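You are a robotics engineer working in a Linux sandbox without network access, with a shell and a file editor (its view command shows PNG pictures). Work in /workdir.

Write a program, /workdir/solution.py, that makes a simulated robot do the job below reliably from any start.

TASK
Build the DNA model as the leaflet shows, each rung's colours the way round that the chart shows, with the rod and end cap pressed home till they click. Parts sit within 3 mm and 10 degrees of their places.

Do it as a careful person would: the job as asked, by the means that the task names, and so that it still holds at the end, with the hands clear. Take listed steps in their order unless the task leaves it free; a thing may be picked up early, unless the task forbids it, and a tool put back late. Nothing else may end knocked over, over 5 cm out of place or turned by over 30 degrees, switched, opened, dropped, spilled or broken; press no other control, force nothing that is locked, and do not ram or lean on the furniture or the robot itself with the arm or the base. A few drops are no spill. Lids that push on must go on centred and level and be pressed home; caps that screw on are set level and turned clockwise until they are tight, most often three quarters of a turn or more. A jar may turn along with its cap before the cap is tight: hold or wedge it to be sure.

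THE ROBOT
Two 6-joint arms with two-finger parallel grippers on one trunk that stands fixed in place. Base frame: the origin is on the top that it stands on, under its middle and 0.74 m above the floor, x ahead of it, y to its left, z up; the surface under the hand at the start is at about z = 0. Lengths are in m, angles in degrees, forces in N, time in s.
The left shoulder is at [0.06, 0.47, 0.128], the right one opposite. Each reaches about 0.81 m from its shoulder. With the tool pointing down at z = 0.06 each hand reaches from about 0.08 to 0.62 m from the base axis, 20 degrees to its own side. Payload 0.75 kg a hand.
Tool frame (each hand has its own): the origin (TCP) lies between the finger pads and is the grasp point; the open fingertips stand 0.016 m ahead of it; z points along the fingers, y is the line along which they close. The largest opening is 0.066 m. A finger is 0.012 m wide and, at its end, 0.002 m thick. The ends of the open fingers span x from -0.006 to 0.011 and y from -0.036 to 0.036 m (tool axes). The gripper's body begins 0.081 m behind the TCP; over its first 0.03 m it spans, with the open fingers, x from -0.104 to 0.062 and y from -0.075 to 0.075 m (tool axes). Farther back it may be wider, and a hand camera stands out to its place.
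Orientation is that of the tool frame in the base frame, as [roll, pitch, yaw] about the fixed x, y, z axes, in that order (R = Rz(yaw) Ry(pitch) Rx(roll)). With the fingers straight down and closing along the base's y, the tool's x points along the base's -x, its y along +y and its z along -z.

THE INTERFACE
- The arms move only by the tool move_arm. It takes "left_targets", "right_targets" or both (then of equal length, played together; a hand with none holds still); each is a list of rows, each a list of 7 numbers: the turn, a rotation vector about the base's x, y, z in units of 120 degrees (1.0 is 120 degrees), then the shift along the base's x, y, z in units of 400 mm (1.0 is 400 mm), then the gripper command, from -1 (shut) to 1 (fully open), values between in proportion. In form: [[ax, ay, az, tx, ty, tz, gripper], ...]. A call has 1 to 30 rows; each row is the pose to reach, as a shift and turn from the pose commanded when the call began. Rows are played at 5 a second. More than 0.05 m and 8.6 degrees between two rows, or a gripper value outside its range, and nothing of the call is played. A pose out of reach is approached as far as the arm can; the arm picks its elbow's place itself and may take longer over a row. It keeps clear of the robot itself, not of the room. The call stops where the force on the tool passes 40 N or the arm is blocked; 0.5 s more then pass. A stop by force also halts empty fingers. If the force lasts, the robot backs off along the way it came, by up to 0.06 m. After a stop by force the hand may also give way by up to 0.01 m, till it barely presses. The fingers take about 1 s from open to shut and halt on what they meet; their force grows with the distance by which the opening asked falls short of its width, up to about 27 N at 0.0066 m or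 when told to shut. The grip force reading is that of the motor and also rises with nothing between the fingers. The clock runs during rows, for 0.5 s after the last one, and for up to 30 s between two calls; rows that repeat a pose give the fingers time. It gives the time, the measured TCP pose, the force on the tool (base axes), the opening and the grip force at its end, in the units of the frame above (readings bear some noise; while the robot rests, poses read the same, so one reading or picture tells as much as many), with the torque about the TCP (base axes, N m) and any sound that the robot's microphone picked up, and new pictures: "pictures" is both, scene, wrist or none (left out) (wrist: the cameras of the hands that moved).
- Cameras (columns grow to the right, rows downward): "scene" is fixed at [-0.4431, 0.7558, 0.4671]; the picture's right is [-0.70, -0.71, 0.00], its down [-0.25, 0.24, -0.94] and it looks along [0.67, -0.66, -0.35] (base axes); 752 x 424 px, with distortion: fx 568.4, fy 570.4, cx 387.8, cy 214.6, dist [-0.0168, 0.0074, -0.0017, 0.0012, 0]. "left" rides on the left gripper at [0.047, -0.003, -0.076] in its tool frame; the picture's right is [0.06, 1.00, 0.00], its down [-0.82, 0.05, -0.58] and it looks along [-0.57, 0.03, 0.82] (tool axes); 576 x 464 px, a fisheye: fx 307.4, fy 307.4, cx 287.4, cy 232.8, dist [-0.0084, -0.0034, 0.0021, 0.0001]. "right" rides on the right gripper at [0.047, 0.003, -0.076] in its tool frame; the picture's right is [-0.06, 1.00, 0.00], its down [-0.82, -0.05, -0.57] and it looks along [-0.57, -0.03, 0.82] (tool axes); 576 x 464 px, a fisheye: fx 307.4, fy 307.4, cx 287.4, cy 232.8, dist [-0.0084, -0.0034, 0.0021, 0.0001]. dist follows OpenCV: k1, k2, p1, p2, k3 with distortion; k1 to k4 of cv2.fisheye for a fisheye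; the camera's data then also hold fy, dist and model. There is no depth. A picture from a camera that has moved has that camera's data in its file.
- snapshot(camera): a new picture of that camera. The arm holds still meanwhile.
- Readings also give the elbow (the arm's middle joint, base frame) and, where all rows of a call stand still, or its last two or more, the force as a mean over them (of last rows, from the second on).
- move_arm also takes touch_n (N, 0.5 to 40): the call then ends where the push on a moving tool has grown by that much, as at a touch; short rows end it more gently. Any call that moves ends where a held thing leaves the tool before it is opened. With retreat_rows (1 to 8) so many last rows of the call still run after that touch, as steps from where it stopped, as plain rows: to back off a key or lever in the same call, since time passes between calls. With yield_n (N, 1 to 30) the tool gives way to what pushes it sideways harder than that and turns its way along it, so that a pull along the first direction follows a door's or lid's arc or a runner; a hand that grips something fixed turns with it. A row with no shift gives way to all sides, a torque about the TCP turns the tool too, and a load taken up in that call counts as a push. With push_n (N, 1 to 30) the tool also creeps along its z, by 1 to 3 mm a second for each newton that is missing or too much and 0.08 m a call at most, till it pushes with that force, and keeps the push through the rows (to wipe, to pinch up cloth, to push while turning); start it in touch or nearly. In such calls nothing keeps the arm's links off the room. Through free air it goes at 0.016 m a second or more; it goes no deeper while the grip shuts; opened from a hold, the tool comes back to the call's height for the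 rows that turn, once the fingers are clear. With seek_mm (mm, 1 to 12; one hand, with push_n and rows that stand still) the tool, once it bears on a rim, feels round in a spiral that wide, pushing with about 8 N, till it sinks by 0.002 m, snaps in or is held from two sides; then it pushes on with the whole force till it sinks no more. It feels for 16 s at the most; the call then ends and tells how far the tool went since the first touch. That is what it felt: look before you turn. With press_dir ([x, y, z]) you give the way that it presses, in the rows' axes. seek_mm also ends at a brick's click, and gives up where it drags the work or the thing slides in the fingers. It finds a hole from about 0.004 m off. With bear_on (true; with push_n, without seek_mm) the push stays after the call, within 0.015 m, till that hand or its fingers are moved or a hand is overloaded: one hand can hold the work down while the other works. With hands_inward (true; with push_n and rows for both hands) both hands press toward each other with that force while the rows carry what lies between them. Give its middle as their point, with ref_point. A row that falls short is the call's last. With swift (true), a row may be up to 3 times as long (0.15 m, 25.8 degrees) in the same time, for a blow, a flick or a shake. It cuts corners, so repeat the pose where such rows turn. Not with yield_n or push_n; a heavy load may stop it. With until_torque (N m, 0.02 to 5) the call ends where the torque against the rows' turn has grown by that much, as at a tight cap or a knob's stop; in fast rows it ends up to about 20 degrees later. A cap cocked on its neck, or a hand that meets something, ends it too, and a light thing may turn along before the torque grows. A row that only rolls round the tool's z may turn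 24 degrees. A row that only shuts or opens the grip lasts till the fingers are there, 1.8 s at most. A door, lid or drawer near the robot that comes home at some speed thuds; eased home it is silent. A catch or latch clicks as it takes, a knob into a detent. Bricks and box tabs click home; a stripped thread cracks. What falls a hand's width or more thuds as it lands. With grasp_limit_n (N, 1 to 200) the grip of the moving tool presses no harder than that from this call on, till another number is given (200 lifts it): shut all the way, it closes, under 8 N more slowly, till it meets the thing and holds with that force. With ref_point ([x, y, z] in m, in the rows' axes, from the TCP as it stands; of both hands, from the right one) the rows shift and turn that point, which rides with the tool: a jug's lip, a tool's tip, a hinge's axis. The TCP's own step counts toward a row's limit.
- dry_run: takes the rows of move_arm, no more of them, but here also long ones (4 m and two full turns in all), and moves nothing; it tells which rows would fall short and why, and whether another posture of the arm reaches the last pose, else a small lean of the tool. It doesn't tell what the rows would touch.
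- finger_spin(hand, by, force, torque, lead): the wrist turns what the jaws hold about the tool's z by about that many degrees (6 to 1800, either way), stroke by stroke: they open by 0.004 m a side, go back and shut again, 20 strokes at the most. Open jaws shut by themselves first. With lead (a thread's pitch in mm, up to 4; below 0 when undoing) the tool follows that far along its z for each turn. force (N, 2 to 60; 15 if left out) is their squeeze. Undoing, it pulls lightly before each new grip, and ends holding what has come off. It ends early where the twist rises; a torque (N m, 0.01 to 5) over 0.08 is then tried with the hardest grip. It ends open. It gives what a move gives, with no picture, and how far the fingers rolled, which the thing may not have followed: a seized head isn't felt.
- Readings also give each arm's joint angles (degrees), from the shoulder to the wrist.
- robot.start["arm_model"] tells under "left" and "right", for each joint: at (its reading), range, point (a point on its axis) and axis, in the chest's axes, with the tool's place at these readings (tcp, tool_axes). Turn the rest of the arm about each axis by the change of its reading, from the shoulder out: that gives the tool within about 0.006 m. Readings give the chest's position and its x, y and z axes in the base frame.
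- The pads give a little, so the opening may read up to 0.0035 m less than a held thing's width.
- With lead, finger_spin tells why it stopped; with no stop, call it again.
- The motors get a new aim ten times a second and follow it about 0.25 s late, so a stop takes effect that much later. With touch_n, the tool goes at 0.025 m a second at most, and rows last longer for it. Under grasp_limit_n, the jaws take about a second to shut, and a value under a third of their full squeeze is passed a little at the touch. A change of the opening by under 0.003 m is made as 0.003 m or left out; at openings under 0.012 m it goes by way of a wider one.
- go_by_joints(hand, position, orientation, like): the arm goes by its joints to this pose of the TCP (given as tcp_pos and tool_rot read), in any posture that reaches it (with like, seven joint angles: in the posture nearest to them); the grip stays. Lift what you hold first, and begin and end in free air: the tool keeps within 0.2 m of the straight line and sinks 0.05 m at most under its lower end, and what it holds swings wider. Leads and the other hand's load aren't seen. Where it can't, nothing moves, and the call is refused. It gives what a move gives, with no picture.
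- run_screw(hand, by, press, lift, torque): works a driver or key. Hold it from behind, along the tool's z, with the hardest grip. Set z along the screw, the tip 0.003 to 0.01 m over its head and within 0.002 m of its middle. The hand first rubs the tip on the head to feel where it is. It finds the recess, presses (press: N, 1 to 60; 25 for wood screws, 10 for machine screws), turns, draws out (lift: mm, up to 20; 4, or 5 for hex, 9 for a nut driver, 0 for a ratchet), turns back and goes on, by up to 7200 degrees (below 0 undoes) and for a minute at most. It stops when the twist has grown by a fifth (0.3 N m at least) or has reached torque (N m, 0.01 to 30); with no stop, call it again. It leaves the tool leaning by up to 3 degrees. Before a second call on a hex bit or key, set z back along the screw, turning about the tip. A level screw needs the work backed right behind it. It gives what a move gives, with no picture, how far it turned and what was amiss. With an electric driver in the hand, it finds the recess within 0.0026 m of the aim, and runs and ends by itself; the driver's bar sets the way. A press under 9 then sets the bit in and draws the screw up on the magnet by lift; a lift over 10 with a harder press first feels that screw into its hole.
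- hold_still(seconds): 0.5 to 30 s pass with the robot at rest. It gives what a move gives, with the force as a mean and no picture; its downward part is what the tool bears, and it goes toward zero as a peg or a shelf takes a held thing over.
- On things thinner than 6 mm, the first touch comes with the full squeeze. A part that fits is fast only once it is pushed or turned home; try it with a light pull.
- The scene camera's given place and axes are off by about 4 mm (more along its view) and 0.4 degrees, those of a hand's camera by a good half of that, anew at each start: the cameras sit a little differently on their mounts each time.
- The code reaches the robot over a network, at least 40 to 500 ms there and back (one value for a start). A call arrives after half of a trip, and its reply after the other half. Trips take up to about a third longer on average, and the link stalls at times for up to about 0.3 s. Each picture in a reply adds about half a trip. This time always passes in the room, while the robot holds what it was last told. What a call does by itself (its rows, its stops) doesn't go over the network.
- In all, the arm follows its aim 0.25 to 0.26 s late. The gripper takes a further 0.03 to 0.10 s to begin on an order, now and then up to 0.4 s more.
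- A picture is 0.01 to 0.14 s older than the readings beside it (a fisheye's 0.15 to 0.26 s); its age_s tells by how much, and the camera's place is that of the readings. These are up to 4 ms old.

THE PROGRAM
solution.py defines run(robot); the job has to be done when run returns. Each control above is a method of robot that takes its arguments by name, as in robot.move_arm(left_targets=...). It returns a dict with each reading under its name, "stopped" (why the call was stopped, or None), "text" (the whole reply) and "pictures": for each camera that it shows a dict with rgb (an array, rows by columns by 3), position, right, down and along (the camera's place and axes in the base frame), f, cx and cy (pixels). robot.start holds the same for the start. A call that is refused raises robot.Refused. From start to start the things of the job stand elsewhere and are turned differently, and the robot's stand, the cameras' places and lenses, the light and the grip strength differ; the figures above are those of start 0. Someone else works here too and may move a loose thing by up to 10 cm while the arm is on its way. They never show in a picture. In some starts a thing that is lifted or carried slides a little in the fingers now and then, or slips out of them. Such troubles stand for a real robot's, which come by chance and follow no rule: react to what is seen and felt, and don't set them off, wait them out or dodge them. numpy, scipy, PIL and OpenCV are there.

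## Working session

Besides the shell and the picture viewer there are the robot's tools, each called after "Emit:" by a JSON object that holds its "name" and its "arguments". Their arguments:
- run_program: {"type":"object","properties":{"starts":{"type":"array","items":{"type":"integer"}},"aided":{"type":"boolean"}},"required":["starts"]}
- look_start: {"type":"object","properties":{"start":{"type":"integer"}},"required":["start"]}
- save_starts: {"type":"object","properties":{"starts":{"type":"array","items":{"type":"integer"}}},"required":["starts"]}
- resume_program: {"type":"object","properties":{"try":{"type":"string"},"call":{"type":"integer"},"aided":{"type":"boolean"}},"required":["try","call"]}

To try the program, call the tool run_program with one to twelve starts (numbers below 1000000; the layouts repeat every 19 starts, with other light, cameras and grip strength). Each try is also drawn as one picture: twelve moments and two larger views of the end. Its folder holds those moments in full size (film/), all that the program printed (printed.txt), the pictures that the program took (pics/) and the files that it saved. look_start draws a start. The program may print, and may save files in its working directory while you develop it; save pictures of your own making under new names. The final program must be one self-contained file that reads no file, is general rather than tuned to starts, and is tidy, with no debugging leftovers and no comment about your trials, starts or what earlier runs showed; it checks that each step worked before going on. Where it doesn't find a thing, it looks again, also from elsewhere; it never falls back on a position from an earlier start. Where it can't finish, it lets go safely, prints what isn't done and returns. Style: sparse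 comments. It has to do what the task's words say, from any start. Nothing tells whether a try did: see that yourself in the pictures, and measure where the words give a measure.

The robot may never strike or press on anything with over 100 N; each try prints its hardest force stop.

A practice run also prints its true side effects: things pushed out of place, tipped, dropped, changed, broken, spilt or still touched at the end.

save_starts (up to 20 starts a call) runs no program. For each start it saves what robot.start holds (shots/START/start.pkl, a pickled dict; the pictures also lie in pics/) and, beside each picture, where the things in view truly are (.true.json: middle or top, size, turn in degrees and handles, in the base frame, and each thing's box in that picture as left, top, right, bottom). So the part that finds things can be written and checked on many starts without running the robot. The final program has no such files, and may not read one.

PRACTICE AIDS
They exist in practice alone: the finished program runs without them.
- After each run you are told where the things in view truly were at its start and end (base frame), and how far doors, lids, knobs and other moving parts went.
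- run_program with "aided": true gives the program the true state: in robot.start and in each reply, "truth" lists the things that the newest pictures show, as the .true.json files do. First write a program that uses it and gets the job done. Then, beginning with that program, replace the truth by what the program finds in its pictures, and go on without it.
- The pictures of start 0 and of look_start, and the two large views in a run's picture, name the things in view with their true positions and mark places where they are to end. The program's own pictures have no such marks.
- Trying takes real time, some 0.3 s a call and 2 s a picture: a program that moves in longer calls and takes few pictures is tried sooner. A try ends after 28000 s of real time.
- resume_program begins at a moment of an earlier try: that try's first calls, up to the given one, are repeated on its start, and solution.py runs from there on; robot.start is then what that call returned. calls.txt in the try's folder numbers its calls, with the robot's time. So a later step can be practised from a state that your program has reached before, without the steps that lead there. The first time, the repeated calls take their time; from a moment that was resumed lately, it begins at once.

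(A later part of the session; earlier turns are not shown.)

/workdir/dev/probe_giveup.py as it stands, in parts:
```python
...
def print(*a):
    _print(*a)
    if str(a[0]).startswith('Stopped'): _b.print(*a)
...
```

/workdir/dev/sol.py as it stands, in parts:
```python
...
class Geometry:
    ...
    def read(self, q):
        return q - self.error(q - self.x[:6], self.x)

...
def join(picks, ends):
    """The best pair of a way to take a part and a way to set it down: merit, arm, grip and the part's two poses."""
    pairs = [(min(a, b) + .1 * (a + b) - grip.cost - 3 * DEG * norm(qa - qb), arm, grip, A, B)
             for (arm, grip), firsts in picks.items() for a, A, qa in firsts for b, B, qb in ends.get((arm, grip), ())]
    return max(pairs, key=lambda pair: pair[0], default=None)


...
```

```bash
cd /workdir && cat src/e_room.py src/g_plan.py
```

```text
# ---------------------------------------------------------------- the map of the table

CELL, CORNER, CELLS = 4 * MM, np.array([-.3, -.8]), (300, 400)
GRID = np.dstack([*(np.indices(CELLS) * CELL + CORNER[:, None, None]), np.zeros(CELLS)])


def cell(P):
    index = np.clip(np.rint((P[..., :2] - CORNER) / CELL).astype(int), 0, np.array(CELLS) - 1)
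    return index[..., 0], index[..., 1]


def disc(radius):
    return cv2.getStructuringElement(cv2.MORPH_ELLIPSE, (2 * round(radius / CELL) + 1,) * 2)


def mosaic(views, colour, z):
    """Seen from above: how often each cell shows a colour at height z."""
    total, weight = np.zeros(CELLS), np.zeros(CELLS)
    for view in views:
        P = GRID + (0, 0, z)
        uv = view.project(P)
        w = unit(view.eye - P)[..., 2] ** 8
        total += w * view.sample(view.masks[colour], uv)
        weight += w * view.sample(view.free, uv)
    return total / (weight + 1e-9)


def relief(things):
    heights, tops = np.zeros(CELLS, np.float32), []
    for thing in things:
        for form, size, _ in thing.shape:
            if form == 'box':
                P = size.reshape(2, 3)[np.array(list(np.ndindex(2, 2, 2))), range(3)]
            elif form == 'ball':
                P = size[:3] + size[3] * (CIRCLE - DOWN) @ thing.T[:3, :3]
            else:
                P = np.vstack([size[0] * CIRCLE + (0, 0, z) for z in size[1:]])
            tops.append(move(thing.T, P))
    for P in sorted(tops, key=lambda P: P[:, 2].max()):
        cv2.fillConvexPoly(heights, cv2.convexHull(np.array(cell(P), np.int32).T[:, ::-1].copy()), float(P[:, 2].max()))
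    return heights


def robot_relief():
    """The arms' bases, and the mast that leans back from the origin."""
    x, y = GRID[..., 0], GRID[..., 1]
    bases, mast = np.hypot(x - .06, np.abs(y) - .47), np.hypot(x, y)
    parts = ((bases < .11, .02), (bases < .068, .085), (bases < .046, .17), (mast < .053, .045), (mast < .046, .07),
             (mast < .035, .105), ((np.abs(y) < .022) & (x < .02), .1 + 3 * (.02 - x)))
    return np.max([where * height for where, height in parts], 0).astype(np.float32)


def keep_turn(group, before):
    """Takes back a small turn on the spot of a model with rungs, as that comes from their play and not from the foot."""
    far, turned = apart(before, group[0].T)
    if any(t.kind in PAIRS for t in group[1:]) and far < 8 * MM and turned < 12 * DEG:
        put(group, pose(before[:3, :3], group[0].p))


class Room:
    """What is known of the table and the things on it."""

    def __init__(self):
        self.things, self.model, self.stored, self.wall = [], [], [], -1
        self.table, self.fixed = np.ones(CELLS, bool), np.zeros(CELLS, np.float32)

    def of(self, *kinds):
        return [t for t in self.things if t.kind in kinds and t not in self.model]

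    def about(self):
        """The loose parts that lie about."""
        return [t for t in self.of(*LOOSE) if t.middle[2] < 35 * MM]

    def find_ground(self, views):
        """Finds the bare table, and from it the boards that lean behind it and the wall."""
        x, y = GRID[..., 0], GRID[..., 1]
        bare = cv2.morphologyEx(np.uint8(mosaic(views, 'bare', 0) > .5), cv2.MORPH_OPEN, disc(8 * MM))
        bare[(x < .38) & (cv2.dilate(relief(self.things), disc(12 * MM)) > 0)] = 1
        bare = cv2.morphologyEx(bare, cv2.MORPH_CLOSE, disc(40 * MM))
        labels = ndimage.label(bare)[0]
        self.table = ndimage.binary_fill_holes(labels == np.bincount(labels[labels > 0]).argmax())
        edge = ndimage.minimum_filter1d(np.where(~self.table & (x > .38), x, 1).min(0), 7)
        self.fixed = np.clip(1.4 * (x - edge + CELL), 0, .27).astype(np.float32)
        self.wall = np.percentile(np.where(self.table, y, 0).min(1)[(x[:, 0] > .28) & (x[:, 0] < .45)], 80)
        self.fixed[y < self.wall - CELL] = 1
        print('wall', self.wall) #dbg
        self.fixed = np.maximum(self.fixed, robot_relief())

    def heights(self, margin, skip=()):
        return cv2.dilate(np.maximum(self.fixed, relief(t for t in self.things if t not in skip)), disc(margin))

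    def locate(self, kind, views):
        """Finds the foot or the holder by its colour, and carries along what stands in it."""
        colour, z, half, group = dict(foot=('foot', 8 * MM, (75 * MM, 55 * MM), self.model),
                                      holder=('wood', 18 * MM, (73 * MM, 28 * MM), self.stored))[kind]
        own, bare = np.float32(mosaic(views, colour, z) * self.table), np.float32(mosaic(views, 'bare', z))
        offsets, best = np.mgrid[-28:29, -28:29].transpose(1, 2, 0) * CELL, (0, None)
        for a in np.arange(0, 180, 3) * DEG:
            beyond = (np.abs(offsets @ rz(a)[:2, :2]) - half).max(-1)
            inside, around = np.float32(beyond < 0), np.float32((beyond >= 0) & (beyond < 12 * MM))
            score = (cv2.filter2D(own, -1, inside - around) + cv2.filter2D(bare, -1, .3 * around - inside)) / inside.sum()
            if score.max() > best[0]:
                best = score.max(), pose(rz(a), GRID[np.unravel_index(score.argmax(), CELLS)])
        print('locate', kind, round(float(best[0]), 2)) #dbg
        if best[0] < .3:
            return
        if not group:
            group += [Thing(kind, best[1])] + [Thing(k, best[1] @ T) for k, T in IN_HOLDER.items() if kind == 'holder']
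            self.things += group
        near = sorted(views, key=lambda v: norm(v.eye - best[1][:3, 3]) + 1 - v.shows(move(best[1], SPAN)).mean())[:3]
        trials = [(.4, group[0].T)]
        for a in (0, np.pi):
            put(group, best[1] @ turn(a))
            trials.append((fit(near, group, self.things, UNSURE, (8, 5, 3, 2))[0], group[0].T))
        print('  ways', [t[0] for t in trials]) #dbg
        put(group, on_table(max(trials, key=lambda trial: trial[0])[1]))
        keep_turn(group, trials[0][1])

    def refit(self, view, group, spread, least=.4, **how):
        """Fits things that are known roughly; leaves them as they were if the picture does not bear them out."""
        before = group[0].T
        share, count = fit([view], group, self.things, spread, **how)
        show(view, group[0], share, count, before) #dbg
        keep_turn(group, before)
        if share < least or count < 8:
            put(group, before)
        return share >= least and count >= 8

    def confirm(self, view, part):
        """Finds a part from close by. A loose one that is not there is forgotten."""
        if part in self.stored:
            return self.refit(view, self.stored, UNSURE, .3)
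        if tilt(part.T) > 50 * DEG:
            seen = not view.lacks(part)
        else:
            seen = self.refit(view, [part], UNSURE, .2) and view.bears_out(part)
        if tilt(part.T) > 1: show(view, part, 0, 0, part.T) #dbg
        print('   MARKS', part.kind, [view.share(*m) for m in part.marks()]) #dbg
        if not seen:
            self.things.remove(part)
        return part in self.things

    def update(self, view):
        """Forgets loose parts that have gone, and notes those that are new or have moved."""
        gone = [t for t in self.about() if norm(t.p - view.eye) < .45 and view.lacks(t)]
        self.things = [t for t in self.things if t not in gone]
        missing = [kind for kind in LOOSE if sum(t.kind == kind and not t.fallen for t in self.things) < LOOSE[kind]]
        for thing, _, _ in view.spot(missing):
            same = [t for t in self.about() if t.kind == thing.kind and norm(t.middle - thing.middle) < 22 * MM]
            others = [t for t in self.things if t not in same and t.kind != 'foot']
            screens = others if thing.kind in ROUND else self.model[1:] + self.stored
            near = self.table[cell(thing.p)] and norm(thing.p - view.eye) <= .48
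            if not near or view.hides(screens, move(thing.T, SPAN / 3)):
                continue
            if any(t.askew and not t.fallen or alike(thing, t, 5 * MM, 5 * DEG) for t in same):
                continue
            thing.fallen = same[0].fallen if same else thing.kind in missing
            if thing.fallen:
                real = not any(map(thing.overlaps, others))
            else:
                share, count = fit([view], [thing], others + self.model[:1], UNSURE, (6, 3, 2))
                real = share > .6 and count > 20
            if real: print('   new' if not same else '   moved', thing.kind, thing.p.round(3), thing.fallen) #dbg
            if real and same:
                same[0].move_to(thing.T)
            elif real:
                self.things.append(thing)


# ---------------------------------------------------------------- grips and ways

def surface(*corners):
    axes = [np.linspace(a, b, (b - a) // 13 + 2) for a, b in zip(corners[:3], corners[3:])]
    P = np.stack(np.meshgrid(*axes), -1).reshape(-1, 3)
    return P[((P == P.min(0)) | (P == P.max(0))).any(1)] * MM


PALM = np.vstack([surface(40, -12, -90, 62, 12, -69), surface(-35, -75, -111, 35, 75, -81),
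                  surface(-108, -25, -140, -30, 25, -81), surface(-35, -35, -240, 35, 35, -111)])
BLADE = np.array([(2.6 + a * np.interp(z, (-56, -34, 16), (31, 23, 5.3)), b * np.interp(z, (-34, 16), (20, 2)), z)
                  for z in np.linspace(16, -81, 11) for a in (-1, 0, 1) for b in (0, 1)]) * MM
PINCH = np.array([2.6, 0, 9]) * MM
BACK = shift(z=-60 * MM)

# How many turns of a part are alike.
SYMMETRY = dict(red=1, yellow=1, spacer=2, cap=24, plate=2, rod=24)


class Grip:
    """The tool's pose on a part, the width between the fingers, and how much speaks against it."""

    def __init__(self, heading, pitch, point, width, cost, play=22, roll=0):
        tool = hand(heading * DEG, pitch * DEG, (0, 0, 0)) @ shift(*-PINCH)
        self.T = pose(rx(roll * DEG), np.array(point) * MM) @ tool
        self.width, self.gape, self.cost = width * MM, (width + play) * MM, cost * DEG
        self.name = (heading, pitch, point) #dbg

    def fits(self, opening):
        return abs(opening + MM - self.width) < min(3.5 * MM, .55 * self.width)


def both_ways(heading, pitch, *more):
    """One grip with the camera on either side."""
    return [Grip(heading, pitch, *more), Grip(heading + 180, 180 - pitch, *more)]


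def rung_grips(s):
    """Grips on one half of a rung, for any way that it may lie: by the bar's sides, by its faces and by the bead."""
    sides = [both_ways(90 - s * 90, pitch, (s * 27, 0, z), 17.6, 0, 16)
             for pitch, z in ((68, 10), (90, 10), (250, 5), (270, 5), (290, 5))]
    faces = [both_ways(0, pitch, (s * x, s * 5, 7.2), 12.3, 0, 14, -s * 90)
             for x, pitch in ((27, 90), (-27, 57), (-27, 123))]
    bead = [both_ways(-s * 90, pitch, (s * 47.5, s * 18, z), 14, 10)
            for pitch, z in ((-25, 16), (0, 16), (25, 16), (68, 17), (90, 17), (270, 12), (295, 12))]
    return sum(sides + faces + bead, [])


def hub_grips(pitches, headings):
    return [Grip(h, pitch, (0, 0, 12.5), 28, cost) for pitch in pitches for h, cost in headings]


# At a pitch of 48 degrees the camera just clears the rod, and the palm just clears the table.
# Turned the negative way from the bar, a finger opens close over a bead.
ALONG_BAR = [(end + a, cost) for end in (0, 180)
             for a, cost in ((4, 0), (11, 1), (-4, 2), (-11, 3), (17, 5), (-17, 6), (24, 14), (-24, 14))]
ALL_ROUND = [(a, 0) for a in range(0, 180, 12)]
FITTING = dict(red=hub_grips([48], ALONG_BAR), yellow=hub_grips([48], ALONG_BAR), spacer=hub_grips([48], ALL_ROUND),
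               cap=[Grip(0, pitch, (0, 0, 15), 24, (90 - pitch) / 5) for pitch in (90, 75, 65, 55, 47)],
               rod=[Grip(0, pitch, (0, 0, z), 10, (44 - pitch) / 2) for pitch, z in ((44, 42), (38, 65), (30, 90))],
               plate=[Grip(0, pitch, (x, 0, 24), 3, abs(90 - pitch) / 10 + abs(x) / 8)
                      for pitch in (125, 117, 112, 107, 99, 90, 75, 60, 48) for x in (0, -12, 12, -22, 22)])
# A rung that lies close along an arm's base can only be taken by a bead.
RUNG_GRIPS = hub_grips([90, 75, 60, 48], ALONG_BAR) + [
    Grip(a - s * 90, pitch, (s * 47.5, s * 16.5, 17), 14, 25) for s in (1, -1) for a in (-20, 0, 20) for pitch in (52, 68)]
CARRYING = dict(FITTING, red=RUNG_GRIPS, yellow=RUNG_GRIPS, spacer=hub_grips([90, 70, 50], ALL_ROUND[::2]))
# A fallen part is taken aslant, so that the hand can swing over to the other side.
ASLANT = [(0, 51, 13), (180, 141, 13), (0, 0, 9), (180, 180, 9), (180, 231, 8), (0, 321, 8)]
BY_THE_END = [Grip(90 - s * 90, pitch, (s * 27, 0, 5), 17.6, 0, 38) for s in (1, -1) for pitch in (224, 228)]
BY_THE_EDGE = [Grip(heading, 90 + s * lean, (-s * 27, s * 5, 7.2), 12.3, 0, 14, -s * 90)
               for s in (1, -1) for heading, lean in ((0, 0), (0, -20), (180, 0), (180, 20))]
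TURNING = {kind: [Grip(heading, pitch, (0, 0, z), width, 0) for heading, pitch, z in ASLANT]
           for kind, width in (('cap', 24), ('spacer', 28))} | dict.fromkeys(PAIRS, BY_THE_END + BY_THE_EDGE)
# Where there is no room for that, it is first moved aside as it lies.
SHIFTING = {kind: both_ways(0, 0, (0, 0, length / 2), length, 0, 16, 90) + [Grip(0, 270, (0, 0, 6), width, 0, 16)]
            for kind, width, length in (('cap', 24, 22), ('spacer', 28, 18))}
SHIFTING |= dict.fromkeys(PAIRS, rung_grips(1) + rung_grips(-1))
# The ways to lay a part down, the best first, each with the grips that are to turn it further.
RESTS = ({kind: [(UPRIGHT, []), (LYING, TURNING[kind][:2]), (OVERTURNED, TURNING[kind][4:])] for kind in ('cap', 'spacer')}
         | dict.fromkeys(PAIRS, [(rest, []) for rest in [UPRIGHT] + LEANING] + [(OVERTURNED, BY_THE_END)]
                         + [(rest, BY_THE_EDGE) for rest in ON_EDGE])
         | dict(plate=[(UPRIGHT, [])], rod=[(LYING, [])]))


def raised(T, height):
    return shift(z=height) @ T


def body(side, q, width, cargo=np.zeros((0, 3))):
    """Points of a hand, its forearm and what it carries."""
    places, _, T = chain(side, q)
    finger = BLADE + (0, width / 2, 0)
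    forearm = np.linspace(places[2], places[3], 16)[:, None] + 30 * MM * CIRCLE[::4] - (0, 0, 30 * MM)
    return np.vstack([move(T, np.vstack([PALM, finger, finger * (1, -1, 1), cargo])), *forearm])


def points_of(kind):
    return outline(SHAPES[kind], np.ones(3))[0]


class Space:
    """The room that is free above the table, with a tight and a wide margin."""

    def __init__(self, room, skip=()):
        self.tight, self.wide = room.heights(4 * MM, skip), room.heights(16 * MM, skip)

    @staticmethod
    def gap(heights, P):
        return (P[:, 2] - heights[cell(P)]).min()

    def ease(self, arm, T, width, rise):
        """Room left in the joints to work at a pose, to back off from it and to lift; below 0 where it can't be."""
        poses = [T @ BACK, T] + [raised(T, z) for z in np.linspace(0, rise, int(rise / .09) + 2)[1:]]
        qs, room = [], 15 * DEG
        for P in poses:
            qs.append(ik(arm.side, P))
            room = min(room, arm.leeway(qs[-1]))
            if room < 0 or T[1, 3] * SIDES[arm.side] < -.22:
                return -1
        if np.abs(np.diff(qs, axis=0)).max() > 50 * DEG:
            return -1
        P = body(arm.side, qs[1], width)
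        if min(self.gap(self.tight, P - T[:3, 2] * back) for back in (0, .012, .025, .04, .06)) < 2.5 * MM:
            return -1
        return room if self.gap(self.wide, P) > 0 else room / 2

    def options(self, arms, kind, T, grips, rise=50 * MM):
        """For each arm and grip: its ease, the part's pose and the joint angles, in each of the part's like turns."""
        found, turns = {}, 24 if kind in ROUND and tilt(T) > 50 * DEG else SYMMETRY[kind]
        for a in np.arange(turns) * 2 * np.pi / turns:
            for arm in arms:
                for grip in grips:
                    tool = T @ turn(a) @ grip.T
                    ease = self.ease(arm, tool, grip.gape, rise)
                    if ease > 0:
                        q = ik(arm.side, tool)
                        ease -= 12 * DEG * sum(np.exp(-(span(q, other) / .06) ** 2) for other in arm.shunned)
                        found.setdefault((arm, grip), []).append((ease, T @ turn(a), q))
        return found

    def route(self, arm, goal):
        """A clear way: up from the start, through the joints and down to the goal. Gives its stations."""
        cargo = move(arm.hold, points_of(arm.held.kind)) if arm.held else np.zeros((0, 3))
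        here, there, dice = arm.q, ik(arm.side, goal), np.random.default_rng(0)

        def free(q):
            P = body(arm.side, q, max(arm.width, arm.opening), cargo)
            return self.gap(heights, P) > margin and arm.clearance(q) > margin - 7 * MM

        def above(T, least=-2 * DEG):
            qs = [ik(arm.side, T)]
            for z in np.arange(.02, .33, .02):
                q = ik(arm.side, raised(T, z))
                if arm.leeway(q) < least or np.abs(q - qs[-1]).max() > 25 * DEG:
                    break
                qs.append(q)
            return [q for q in qs if free(q)]

        def clear(a, b):
            return all(map(free, np.linspace(a, b, int(span(a, b) / .01) + 3)[1:-1]))

        for heights, margin in ((self.wide, 15 * MM), (self.wide, 5 * MM), (self.tight, 5 * MM)):
            starts, ends = above(arm.T), above(goal)
            if not starts and heights is self.tight:
                starts = above(arm.T if arm.held else arm.T @ BACK, -5.5 * DEG)
            ways = [[a, b] for a in starts for b in ends]
            for k in dice.integers(len(ways), size=400) if ways else ():
                via = np.mean(ways[k], 0) + dice.normal((0, -20, 0, 0, 0, 0), 20) * DEG
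                if arm.leeway(via) > 0 and free(via):
                    ways.append([ways[k][0], via, ways[k][1]])
            for way in sorted(ways, key=lambda way: sum(map(span, [here] + way, way + [there])) + .1 * len(way)):
                if all(map(clear, way, way[1:])):
                    return way
            print('   no way with margin', margin, len(starts), len(ends)) #dbg
        raise Trouble('no clear way')

    def usable(self, arm, poses):
        """Those poses that can be taken, in their order, but the cramped ones last."""
        def room(T):
            q = ik(arm.side, T)
            return min(arm.leeway(q) / (5 * DEG), self.gap(self.tight, body(arm.side, q, arm.opening)) / .01, 1)

        return sorted((T for T in poses if room(T) > -.4), key=lambda T: -room(T))


def in_hand(arm):
    """The one option that an arm has on the part that it holds."""
    return {(arm, arm.pinch): [(15 * DEG, arm.held.T, arm.q)]}


def join(picks, ends):
    """The best pair of a way to take a part and a way to set it down: merit, arm, grip and the part's two poses."""
    pairs = [(min(a, b) + .1 * (a + b) - grip.cost - 3 * DEG * norm(qa - qb), arm, grip, A, B)
             for (arm, grip), firsts in picks.items() for a, A, qa in firsts for b, B, qb in ends.get((arm, grip), ())]
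    return max(pairs, key=lambda pair: pair[0], default=None)


def lay_bys(room, space, part, rest, holds, headings):
    """Poses of a part on clear spots of the table, the nearest first, with the arm and grip that they face."""
    clear = cv2.erode(np.uint8(room.table & (space.wide == 0)), disc(16 * MM))[::8, ::8]
    spots, points = GRID[::8, ::8][clear > 0], points_of(part.kind)
    for spot in spots[np.argsort(norm(spots - part.p) + .5 * np.abs(spots[:, 1]))]:
        for arm, grip in holds:
            radial = np.arctan2(*(spot - shoulder(arm.side))[1::-1]) - np.arctan2(*(rest @ grip.T)[1::-1, 2])
            for heading in headings:
                S = pose(rz(radial + heading * DEG), spot) @ rest
                under = cell(move(S, points))
                if not space.wide[under].any() and room.table[under].all():
                    yield arm, grip, S


def relay(room, space, part, picks, ends):
    """The best way to lay a part down so that it can be taken again as one of the ends needs."""
    wanted = sorted(ends, key=lambda key: key[1].cost - max(end[0] for end in ends[key]))
    wanted = [key for arm in {key[0] for key in ends} for key in [k for k in wanted if k[0] is arm][:2]]
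    best = None
    for arm, grip, S in lay_bys(room, space, part, UPRIGHT, wanted, (0, 25, -25, 50, -50)) if picks else ():
        again = join(space.options([arm], part.kind, S, [grip]), ends)
        if not again or best and again[0] <= best[0]:
            continue
        downs = {}
        for carrier, hold in picks:
            downs.update(space.options([carrier], part.kind, S, [hold]))
        first = join(picks, downs)
        if first and (not best or min(first[0], again[0]) > best[0]):
            best = (min(first[0], again[0]), *first[1:])
            if best[0] > 7 * DEG:
                break
    return best


def set_down(room, space, part, picks):
    """A way to lay a part down as nearly upright as it can be, and else so that it can be stood up next."""
    kind = part.kind
    for rest, onward in RESTS[kind]:
        holds = [key for key in picks if (rest @ key[1].T)[2, 2] < (.2 if kind in PAIRS else -.55)]
        holds.sort(key=lambda key: -max(pick[0] for pick in picks[key]))
        ways = (join(picks, space.options([arm], kind, S, [grip]))
                for arm, grip, S in islice(lay_bys(room, space, part, rest, holds[:3], range(0, 360, 45)), 0, 4000, 5)
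                if not onward or space.options([arm], kind, S, onward))
        best = max(islice(filter(None, ways), 30), key=lambda way: way[0], default=None)
        if best:
            return best


def make_room(room, arms, parts):
    """The moves that take a close neighbour away from parts that are hemmed in."""
    P = np.vstack([move(part.T, points_of(part.kind))[::6] for part in parts])
    for other in room.about():
        gap = norm(move(other.T, points_of(other.kind))[:, None] - P).min()
        if not other.fallen and other not in parts and gap < 30 * MM:
            space = Space(room, [other])
            picks = space.options(arms, other.kind, other.T, CARRYING[other.kind])
            space.wide[norm(GRID[:, :, None] - P[::4]).min(2) < 45 * MM] += MM
            way = set_down(room, space, other, picks)
            if way:
                yield way[0], other, *way[1:], False


def plan(room, arms, kind, place, rise):
    """The next move towards a place: part, arm, grip, the part's poses before and after, and if it is the last."""
    skip = [t for t in room.model if t.kind == 'rod'] + [arm.held for arm in arms]
    ends = Space(room, skip).options(arms, kind, place, FITTING[kind], rise)
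    if not ends:
        raise Trouble('its place is out of reach')
    holder = next((arm for arm in arms if arm.held), None)
    parts = [holder.held] if holder else [part for part in room.of(kind) if not part.fallen]
    parts.sort(key=lambda part: norm(part.p - place[:3, 3]))
    spaces, moves = {part: Space(room, [part]) for part in parts}, []

    def picks(part, grips):
        return in_hand(holder) if holder else spaces[part].options(arms, kind, part.T, grips)

    upright = [part for part in parts if holder or tilt(part.T) < 50 * DEG]
    for part in upright:
        way = join(picks(part, {grip: 0 for _, grip in ends}), ends)
        moves += [(way[0] + 5 * DEG, part, *way[1:], True)] if way else []
    for part in upright if kind in LOOSE else ():
        if any(move[0] > 5 * DEG for move in moves):
            break
        way = relay(room, spaces[part], part, picks(part, CARRYING[kind]), ends)
        moves += [(way[0], part, *way[1:], False)] if way else []
    for grips in (TURNING, SHIFTING):
        for part in parts if kind in LOOSE and not moves else ():
            way = set_down(room, spaces[part], part, picks(part, grips[kind]))
            moves += [(way[0], part, *way[1:], False)] if way else []
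    if parts and not moves and not holder:
        moves = list(make_room(room, arms, parts))
    if not moves:
        raise Trouble('there is no way to take it' if parts else 'it is not in sight')
    print('  plan', kind, 'ends', round(max(e[0] for v in ends.values() for e in v) / DEG), 'merit', round(max(m[0] for m in moves) / DEG)) #dbg
    return max(moves, key=lambda move: move[0])[1:]
```

```bash
cd /workdir && ls runs | tail -12; for s in 80 85; do echo == $s; awk '/STEP 0/,/STEP 2/' runs/050_start$s/log.txt | cut -c1-170 | head -90; done
```

```text
049_start84
049_start87
050_start77
050_start78
050_start79
050_start80
050_start82
050_start83
050_start85
050_start86
050_start88
050_start89
== 80
STEP 0 plate after call 50 t 101
  plan plate ends 15 merit 13
  move plate right (0, 112, (22, 0, 24)) [ 0.385 -0.344  0.026] [0.377 0.042 0.011] True
   moved red [ 0.287 -0.199 -0.   ] False
   52 fit holder share 0.79 166 [-0.1 -1.1 -0.5  0.  -0.  -0.1]
   glide right 46 [ 0.4 -1.3 -0.2] 0.25 [1.1 0.2 1.3] [ 0.17  0.46  0.33  0.13 -0.1  -0.2 ]
   glide right 7 [ 0.2 -0.7  1.1] 0.34 [0.5 1.  1.9] [-0.06  0.42  0.28  0.13  0.04 -0.2 ]
   glide right 4 [ 0.4 -0.5  0.6] 0.17 [0.4 0.2 1.7] [-0.27  0.47  0.18  0.09 -0.04 -0.13]
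   glide right 4 [0.5 0.  1.3] 0.29 [-0.5  0.   1.9] [-0.23  0.42  0.12  0.05 -0.09 -0.09]
   opening 0.0018 [-0.4 -0.   1.1  0.  -0.1  0.1]
   glide right 45 [1.4 1.4 0.7] 0.29 [-0.3 -0.2 -3. ] [-0.2  -0.33 -0.33 -0.07  0.1   0.14]
   glide right 220 [-1.8 -0.3  0.4] 0.4 [-2.9 -0.9 -3.7] [-0.11 -0.12 -0.12 -0.13 -0.04  0.19]
   61 fit foot share 0.85 176 [-1.6 -1.6  0.2 -0.   0.  -0. ]
   61 fit plate share 0.97 28 [-0.4 -0.   1.7 -0.   0.6  0. ]
   HOLD plate True [ 0.3 -0.   2.4  0.   0.5  0. ]
   glide right 48 [-3.6 -1.  -3.1] 0.33 [ 4.8  7.3 -0.6] [ 0.27 -0.87  0.33  0.06 -0.1  -0.05]
   glide right 6 [0.2 1.2 0.5] 0.34 [ 5.1  7.3 -1.2] [ 0.26 -0.81  0.2  -0.03 -0.06  0.2 ]
   glide right 9 [0.5 0.9 1.6] 0.2 [0.7 1.4 2.2] [ 0.22  0.87  0.18  0.13 -0.01 -0.2 ]
   glide right 4 [ 1.8 -0.8  0.9] 0.6 [0.2 1.4 1.6] [ 0.21  0.87  0.02 -0.13  0.05  0.08]
   glide right 3 [-0.2 -0.1  0.5] 0.28 [-1.8 -3.4  2.5] [ 0.17  0.87 -0.33 -0.07 -0.02  0.2 ]
   glide right 9 [-0.6  0.2 -7.4] 0.19 [-0.9 -4.1  7.8] [ 0.22  1.44  0.76  0.3  -0.91 -0.35]
   stir 1.5 [ 0.6 -0.2  7.4]
   stir 2.5 [ 0.9 -1.1  4.3]
   SINK plate [ 0.8 -0.6  2.6]
   glide right 9 [-1.3  0.1 -5.7] 0.17 [-1.9 -4.4  6.5] [ 0.44  1.13  1.01  0.04 -1.08 -0.24]
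   stir 1.5 [ 1.3 -0.1  5.7]
   stir 2.5 [0.5 0.8 5.7]
   stir 3.5 [1.3 0.3 5.4]
   SINK plate [1.2 0.7 5.4]
   glide right 60 [-0.5 -1.1 -1.6] 0.2 [ 4.2  5.5 -0.5] [-0.27 -0.84  0.33 -0.06 -0.08 -0.2 ]
   77 fit foot share 0.82 199 [-1.   0.4 -0.1 -0.1  0.   0.1]
   77 fit plate share 0.93 0 [ 0.7  0.4 -1.9 -0.3  0.3 -0.4]
   77 fit plate share 0.96 0 [ 0.7  1.1 -2.   0.9  0.2 -0.6]
   77 fit plate share 0.95 0 [ 0.8  0.1 -1.9 -0.9  0.2 -0.4]
   THERE plate 0.188 0.2
   CHECK plate [ 0.8  0.1 -1.9 -0.9  0.2 -0.4] False
TRUE foot [0.421, 0.037] -100 | nam:z11,a180,t9,d46
STEP 1 rod after call 77 t 167
  plan rod ends 15 merit 20
  move rod right (0, 44, (0, 0, 42)) [ 0.447 -0.304  0.007] [0.422 0.037 0.012] True
   79 fit holder share 0.64 118 [ 0.8  0.9 -0.1 -0.   0.  -0.6]
   glide right 42 [0.1 1.  2.1] 0.41 [0.2 1.3 1.9] [-0.26  0.65  0.22 -0.02 -0.02  0.19]
   glide right 5 [ 0.8 -1.   0.6] 0.42 [0.  1.3 1.3] [-0.27  0.66  0.33 -0.09 -0.1   0.2 ]
   glide right 6 [-0.4  0.4  0.4] 0.14 [0.7 0.9 1.8] [-0.23  0.72  0.3  -0.13 -0.02  0.2 ]
   glide right 3 [ 0.4 -0.2  0.9] 0.24 [-0.1  0.7  2.1] [-0.27  0.63  0.33 -0.13 -0.1   0.17]
   opening 0.0086 [-0.2 -0.1  0.8 -0.1  0.3 -0.1]
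   glide right 45 [-0.6  2.   0. ] 0.11 [-0.1  0.9 -3.6] [ 0.   -0.64 -0.33  0.13  0.1  -0.2 ]
   87 fit foot share 1.00 68 [ 1.5  0.1  0.1  0.  -0.  -0.2]
   87 fit rod share 0.71 36 [0.  0.5 0.  0.2 0.2 0. ]
   HOLD rod True [-0.3  0.3  0.6 -0.2  0.5 -0.2]
   glide right 50 [-0.2 -0.8  0.9] 0.39 [-3.6 -7.8 -1.4] [-0.27  0.81 -0.25  0.13  0.1  -0.2 ]
   glide right 10 [-0.6 -2.2 -2.5] 0.2 [0.2 1.3 1.7] [-0.27  0.79  0.33 -0.13 -0.1   0.2 ]
   glide right 12 [0.1 0.7 0.7] 0.19 [1.1 1.3 1. ] [-0.27  0.9   0.24 -0.05 -0.1   0.15]
   glide right 8 [-0.6  0.2 -0.2] 0.18 [0.3 1.1 1.6] [-0.23  0.88  0.33 -0.11 -0.1   0.2 ]
   glide right 5 [-0.6  0.2  0.6] 0.1 [0.6 1.2 0.4] [-0.18  0.86  0.33 -0.1  -0.08  0.2 ]
   glide right 3 [-0.3  0.7  1.2] 0.16 [0.  1.8 0.9] [-0.15  0.86  0.26 -0.07 -0.08  0.16]
   glide right 8 [ 0.2 -0.9  0.5] 0.2 [0.4 1.6 0.8] [-0.17  0.8   0.45 -0.27  0.04  0.26]
   SINK rod [-0.2  0.9 -0.5]
   glide right 14 [ 0.4 -0.6 -4. ] 0.57 [-0.6  1.3  6.4] [-0.21  1.47 -0.08  0.08  0.27  0.04]
   SINK rod [-0.4  0.6  4. ]
   press 3 [ 0. -0.  0.] [ 0.1  0.  -0.2] [1.6 3.9 7.1] lead [-0.    1.33  0.6   0.54  0.02 -0.22] tq [-0.   1.8  1.1  0.4  0.   0. ] False
   press 6 [-0.1 -0.  -0.2] [ 0.2 -0.2  0.1] [ 1.3  4.7 10.3] lead [-0.02  1.93  0.37  1.39  0.49 -0.63] tq [-0.   3.6  2.1  0.8  0.1  0. ] False
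   press 9 [-0.3 -0.  -0.2] [ 0.1 -0.2  0.3] [ 0.3  0.7 11.9] lead [-0.03  2.55  0.25  2.08  0.87 -0.8 ] tq [-0.   5.5  3.2  1.1  0.1  0. ] False
   press 12 [-0.3 -0.1 -0.3] [-0.1 -0.   0. ] [ 0.4  0.2 14.1] lead [-0.05  2.94  0.6   2.42  0.74 -0.68] tq [-0.   7.3  4.3  1.5  0.1  0. ] False
   REPLY 100 {'heard': 'snap'}
   press 15 [-0.2  0.2 -1.4] [-0.1  0.1  0.1] [ 1.7  3.5 17.4] lead [-0.04  3.29  0.87  2.76  0.88 -0.55] tq [-0.   9.1  5.3  1.9  0.1  0. ] True
   glide right 60 [-0.   1.3 -2.5] 0.39 [ 2.6  7.  -0.2] [ 0.27 -0.65  0.1   0.13  0.1   0.04]
   105 fit foot share 0.85 133 [ 0.3  0.5 -0.2 -0.1  0.  -0. ]
   105 fit rod share 0.78 0 [-0.1 -0.1  0.4  0.3 -0.4  0. ]
   THERE rod 0.228 0.236
   CHECK rod [-0.1 -0.1  0.4  0.3 -0.4  0. ] True
TRUE foot [0.421, 0.037] -100 | nam:z11,a180,t9,d46 cen:z12,a106,t0,d0
STEP 2 spacer after call 105 t 210
== 85
STEP 0 plate after call 50 t 89
  plan plate ends 15 merit 3
  move plate right (0, 90, (0, 0, 24)) [ 0.259 -0.414  0.026] [ 0.278 -0.014  0.011] True
   glide right 139 [1.1 0.3 2.2] 0.41 [0.9 1.5 2.2] [-0.2   0.34  0.15 -0.07  0.04  0.03]
   53 fit holder share 0.83 139 [ 0.4 -0.  -0.4  0.1 -0.   0.3]
   glide right 42 [-1.1 -0.8 -0.1] 0.17 [ 0.6 -0.3  2.2] [-0.16  0.29  0.33 -0.07 -0.06 -0.09]
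   glide right 7 [ 0.5 -0.1  0.3] 0.22 [0.1 0.8 2.4] [-0.11  0.36  0.27 -0.13 -0.06 -0.08]
   glide right 5 [0.1 1.  1.1] 0.34 [ 1.1 -1.1  0.6] [-0.07  0.36  0.24 -0.02  0.04  0.06]
   glide right 3 [ 0.2 -0.4  0.8] 0.39 [1.9 1.7 1.4] [-0.07  0.23  0.33  0.07 -0.1  -0.13]
   opening 0.0017 [-0.4 -0.7  1.2  0.1 -0.4 -0.1]
   glide right 45 [2.2 1.  0.1] 0.67 [ 0.5 -0.2 -3.1] [-0.06 -0.12 -0.33  0.03  0.09 -0.07]
   glide right 120 [ 0.2  0.2 -0.4] 0.28 [ 0.3 -0.8 -2.3] [ 0.07 -0.24 -0.33 -0.04  0.1   0.2 ]
   62 fit foot share 0.92 162 [ 0.2 -0.3 -0.2 -0.   0.  -0.1]
   62 fit plate share 0.84 38 [-1.9 -0.1 -0.8  0.  -0.  -0.1]
   HOLD plate True [ 1.4 -0.1  0.4 -0.  -0.4 -0.1]
   glide right 49 [-1.4 -0.2  1.8] 0.13 [-3.4 -5.8 -0.7] [-0.23  0.69 -0.24  0.13  0.1  -0.16]
   glide right 1 [-0.8 -1.8 -1.6] 0.57 [ 3.4  6.5 -0.1] [ 0.27 -0.81  0.33  0.04 -0.    0.2 ]
   glide right 11 [-1.   0.6  1.2] 0.17 [ 0.3 -0.1  0.7] [ 0.27  0.8   0.28 -0.07 -0.04  0.17]
   glide right 4 [-0.4 -0.3 -0.4] 0.16 [ 1.6 -0.1  2.7] [ 0.27  0.78  0.33  0.13 -0.1   0.03]
   glide right 4 [0.4 0.3 0. ] 0.12 [0.7 0.5 1.8] [ 0.23  0.83  0.3   0.13 -0.1  -0.2 ]
   glide right 9 [ 0.7 -0.3 -4.6] 0.16 [-0.1 -2.3  8.6] [ 0.15  1.13  0.72  0.11 -0.78 -0.11]
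   stir 1.5 [-0.7  0.3  4.6]
   stir 2.5 [-0.7  0.1  4.7]
   SINK plate [-0.9 -1.1  0.1]
   glide right 6 [ 0.9  0.8 -1.1] 0.29 [-0.8 -1.1  5.6] [-0.27  0.95  0.35 -0.28 -0.49  0.19]
   SINK plate [-0.9 -0.8  1.1]
   glide right 60 [1.2 0.4 0.3] 0.35 [-0.7  0.4 -2.3] [-0.27 -0.83 -0.31 -0.06 -0.01 -0.08]
   75 fit foot share 0.79 107 [ 0.3 -0.2 -0.  -0.   0.  -0.3]
   75 fit plate share 0.96 0 [-0.5 -0.3 -1.9 -5.4  1.   0.5]
   75 fit plate share 0.36 0 [-1.1  3.8  0.2  7.4 -0.  -1.7]
   75 fit plate share 0.97 0 [ 0.3 -0.8 -1.  -6.2 -0.3  0.3]
   THERE plate 0.257 0.276
   CHECK plate [ 0.3 -0.8 -1.  -6.2 -0.3  0.3] False
TRUE foot [0.281, -0.059] -178 | nam:z11,a180,t7,d47
STEP 1 rod after call 75 t 142
  plan rod ends 15 merit 20
  move rod right (0, 44, (0, 0, 42)) [ 0.332 -0.411  0.008] [ 0.279 -0.06   0.012] True
   77 fit holder share 0.47 82 [-0.9 -0.2 -0.1  0.  -0.   0.2]
   glide right 44 [-1.1  0.3  0.1] 0.24 [0.7 0.9 1.9] [-0.14  0.38  0.33 -0.13 -0.06  0.2 ]
   glide right 6 [0.6 0.9 0.2] 0.19 [0.3 1.6 2.1] [-0.21  0.44  0.27 -0.13 -0.05  0.2 ]
   glide right 5 [0.2 0.1 0.6] 0.29 [-0.5  0.8  1.4] [-0.27  0.33  0.24 -0.05 -0.1   0.01]
   glide right 4 [1.5 0.1 0.9] 0.35 [ 0.8 -0.4  1.7] [-0.27  0.35  0.25 -0.07 -0.1  -0.2 ]
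   opening 0.0087 [-1.7  1.3  1.  -0.1  0.1 -0.2]
   glide right 45 [0.6 0.2 0.9] 0.13 [-0.5 -0.3 -3.3] [-0.02 -0.4  -0.33  0.13  0.1  -0.2 ]
   85 fit foot share 0.67 112 [ 0.6 -0.3  2.6  0.1 -0.  -0.1]
   85 fit rod share 0.85 41 [-0.2  0.2  0.   0.4 -0.1 -0. ]
   HOLD rod True [-1.5 -0.1  1.3 -0.3 -0.  -0.3]
   glide right 50 [ 0.7 -1.4  0.2] 0.32 [-1.6 -3.3 -1.5] [-0.27  0.6  -0.23  0.01 -0.07 -0.19]
   glide right 11 [ 0.1 -0.6 -1.4] 0.39 [-0.6  0.8  1.4] [-0.21  0.66  0.31 -0.13  0.03  0.2 ]
   glide right 10 [-1.3  0.3  0.8] 0.42 [-0.2  0.7  1.5] [-0.13  0.59  0.3   0.07 -0.1  -0.09]
   glide right 8 [-1.   0.4  0.4] 0.19 [0.6 0.4 1.5] [ 0.27  0.63  0.33 -0.06 -0.1   0.2 ]
   glide right 5 [-1. -0.  0.] 0.24 [0.2 0.5 1.5] [ 0.27  0.6   0.33 -0.13 -0.1   0.2 ]
   glide right 4 [-0.5  0.2  0.7] 0.14 [1.3 0.7 1.3] [ 0.27  0.61  0.33 -0.09 -0.1   0.19]
   glide right 9 [ 0.  -1.6 -3. ] 0.28 [-1.3 -1.8  5.9] [ 0.26  0.9   0.63 -0.39 -0.12  0.74]
   SINK rod [-0.   1.6  3. ]
   glide right 7 [-0.3 -2.6 -6.9] 0.76 [-1.6 -1.4  9.5] [ 0.16  0.67  0.33 -0.09 -0.1   0.2 ]
   glide right 17 [ -5.5  -4.2 -15.7] 2.16 [-0.9 -2.6 19.5] [ 0.07  2.    0.92  1.14 -0.4   0.13]
   SINK rod [ 5.5  4.2 15.7]
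   press 3 [ 0.2 -0.1 -0.1] [-0.1 -0.1  0.1] [-0.9 -1.2 11.9] lead [-0.01  0.95  0.55  0.58 -0.26  0.01] tq [-0.   1.4  0.9  0.3 -0.1  0. ] False
   press 6 [ 0.3 -0.1 -0.1] [-0.  -0.1  0. ] [-0.8 -2.9 16.1] lead [ 0.    1.27  0.75  1.09 -0.47 -0.03] tq [-0.   2.7  1.8  0.6 -0.3  0. ] False
   press 9 [ 1.4 -0.5 -0.6] [ 0.3  0.1 -0.2] [ 2.4  1.8 16.9] lead [ 0.23  1.58  0.87  1.63 -0.41 -0.45] tq [-0.   4.1  2.8  0.9 -0.4  0. ] False
   press 12 [ 1.5 -0.2 -0.9] [0.1 0.  0.1] [ 1.1  0.  20.1] lead [ 0.42  1.96  1.07  2.05 -0.38 -0.23] tq [-0.   5.4  3.7  1.3 -0.6  0. ] False
   press 15 [ 1.5 -0.4 -1.7] [ 0.1  0.1 -0.1] [ 2.  -1.7 21.8] lead [ 0.6   2.24  1.32  2.32 -0.42 -0.26] tq [-0.   6.8  4.6  1.6 -0.7  0. ] False
   press 18 [ 0.8 -1.  -6.3] [-0.2  0.5 -0.2] [ 2.9  0.4 20.5] lead [ 0.79  2.18  1.52  2.34 -0.33 -0.23] tq [-0.   8.1  5.5  1.9 -0.9  0. ] False
   press 21 [ -3.9  -3.2 -18.8] [-0.5  1.2 -0.5] [ 1.4 -1.  20.8] lead [ 0.54  2.05  1.28  1.7  -0.34 -0.48] tq [-0.   9.5  6.4  2.2 -1.1  0. ] False
   glide right 60 [1.4 0.9 5.9] 0.9 [ 0.3  3.4 -2.4] [ 0.27 -0.63  0.25 -0.13  0.1  -0.2 ]
   106 fit foot share 0.63 159 [-1.9  0.8  0.5  0.  -0.   0.4]
   106 fit rod share 0.06 0 [ 0.5  1.5  4.9 -1.6  0.8 -0. ]
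   THERE rod 0.217 0.212
  TROUBLE rod it is not on the model
TRUE foot [0.281, -0.059] -178 | nam:z11,a180,t8,d47
locate foot 0.91
  ways [0.4, 0.7058823529411765, 0.8486394557823129]
locate holder 1.0
  ways [0.4, 0.6944444444444444, 0.6947040498442367]
  SEARCH [('cap', 0.19, 0.28), ('red', 0.17, -0.29), ('red', 0.2, 0.09), ('red', 0.31, -0.25), ('red', 0.31, 0.44), ('red', 0.34, 0.3), ('red', 0.39, 0.19), ('spacer', 0.
  TROUBLE rod it is not in sight
TRUE foot [0.281, -0.059] -178 | nam:z11,a180,t8,d47
locate foot 0.91
  ways [0.4, 0.5610561056105611, 0.7019089574155654]
locate holder 0.99
  ways [0.4, 0.7042889390519187, 0.7438423645320197]
  SEARCH [('cap', 0.19, 0.28), ('red', 0.17, -0.29), ('red', 0.2, 0.09), ('red', 0.31, -0.25), ('red', 0.31, 0.44), ('red', 0.34, 0.3), ('red', 0.39, 0.19), ('spacer', 0.
  TROUBLE rod it is not in sight
TRUE foot [0.281, -0.059] -178 | nam:z11,a180,t8,d47
locate foot 0.91
  ways [0.4, 0.6114551083591331, 0.8494623655913979]
locate holder 0.99
  ways [0.4, 0.7164502164502164, 0.7015250544662309]
  SEARCH [('cap', 0.19, 0.28), ('red', 0.17, -0.29), ('red', 0.2, 0.09), ('red', 0.31, -0.25), ('red', 0.31, 0.44), ('red', 0.34, 0.3), ('red', 0.39, 0.19), ('spacer', 0.
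```

```bash
cd /workdir && cat > dev/q.py <<'E'
import glob,re,sys
rows=[]
for f in sorted(glob.glob('runs/0[3-5]*_start*/log.txt')):
    L=open(f).read().split('\n')
    try:
        a=next(i for i,l in enumerate(L) if l.startswith('STEP 1 '))
    except StopIteration: continue
    b=next((i for i,l in enumerate(L) if l.startswith('STEP 2 ')),len(L))
    S=L[a:b]; out=[]
    started=False
    for i,l in enumerate(S):
        v=re.findall(r'\[([^\]]*)\]',l)
        if 'fit foot' in l and not started: out.append('fz%s'%v[0].split()[2])
        if 'HOLD' in l: out.append('hz%s'%v[0].split()[2]); started=True
        if 'stir' in l: out.append('st%s'%v[0].split()[2])
        if 'SINK' in l: out.append('S%s'%v[0].split()[2])
        if 'glide' in l and i and 'SINK' in S[i-1] : out.append('g%s>%s'%(l.split()[2],v[0].split()[2]))
        if 'press' in l and (i+1==len(S) or 'press' not in S[i+1] and 'REPLY' not in S[i+1]): out.append('P%s:%s%s'%(l.split()[1],v[0].split()[2],'!' if 'True' in l else ''))
        if 'TROUBLE' in l: out.append('T'); 
        if 'EARLY' in l: out.append('E')
        if len(out)>16: break
    rows.append((f[5:17],out))
for r in rows:
    s=[float(x[1:]) for x in r[1] if x[0]=='S']
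    if len(s)!=2 or s[1]>4.4 or s[0]>1.8: print(r[0],' '.join(r[1]))
print(len(rows))
E
python3 dev/q.py
```

```text
033_start36/ fz0.5 hz-0.5 st5.5 st5.5 st5.4 S2.4 g8>-2.1 S6.9 P15:-6.2!
033_start4/l fz-0.6 hz1.1 st6.6 S0.1 g14>-5.7 S5.7 P12:-3.2!
038_start42/ fz-0.4 hz-0.4 st7.2 st7.2 st7.2 S7.1 g49>-1.6 hz-0.5 st7.1 st4.8 S0.6 g15>-13.6 S13.6
038_start43/ fz-0.8 hz0.7 S0.3 g14>-4.6 S4.6 P15:-1.5!
038_start45/ fz-0.9 hz1.3 S0.1 g14>-5.6 S5.6 P18:-10.3!
038_start46/ fz0.2 hz0.8 st5.6 st5.4 S-1.4 g13>-10. S10. P18:-15.!
040_start48/ fz-0.6 hz-0.3 st6.5 st6.4 st6.3 S3.3 g49>0.5 hz-0.3 S0.3 g14>-3.3 S3.3 P9:-1.1!
040_start50/ fz0.2 hz-0.1 S2.6 g7>-2.3 S3.3 P15:-1.5!
040_start52/ fz-0.3 hz0.8 st5.3 S-1. g13>-7.6 S7.6 P12:-6.4!
041_start59/ fz-0.4 hz0.2 S2.2 g6>-1.2 S2.1 P12:-1.3!
041_start62/ fz-1.6 hz0.3 S-1.2 g13>-5. S5. P12:-1.1!
043_start63/ T fz-0.5 hz2. st3.8 S2.1 g6>-4.1 S3.4 P15:-14.4 P9:-1.3!
044_start69/ T fz-1.5 hz-0.9 st7.5 st7.7 st7.5 S7. g49>1.6 hz-0.8 S-0.5 g14>-4.3 S4.3 P9:-1.2!
044_start70/ T fz-0.3 hz0.1 st7.3 st7.4 st7.3 S0.4 g14>-4.6 S4.6 P9:-1.5!
044_start75/ T T fz-0.7 hz2.7 st6.2 st6.2 st6. S4.9 g49>1.8 hz2.4 st6.1 S2.9 g7>-0.9 S7.7 P15:-6.2!
045_start59/ fz-0.9 T fz-1.3 T fz-0.6 T
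045_start61/ fz-0.3 hz1.8 S2.6 g7>0.9 S4.5 P12:-1.3!
047_start109 fz-0.1 hz-0. st5.7 st6. st5.7 S5.8 g49>1.2 hz-0.1 st6. st6.1 st5.7 S4.9 g49>1.6 hz-0.2 S2.6 g7>-0.2 S2.5
049_start87/ fz0.2 hz1.1 st5.5 st5.5 st5.5 S1.8 g16>-12.3 S12.3
050_start85/ fz2.6 hz1.3 S3. g7>-6.9 S15.7 P21:-18.8 T T T T T T T T
050_start89/ fz0.4 hz1.4 st6.3 st6.3 st6.3 S6.2 g49>0.5 hz1.5 st6. st6.1 st6. S0.3 g15>-12.2 S12.2 P24:-20.5!
63
```

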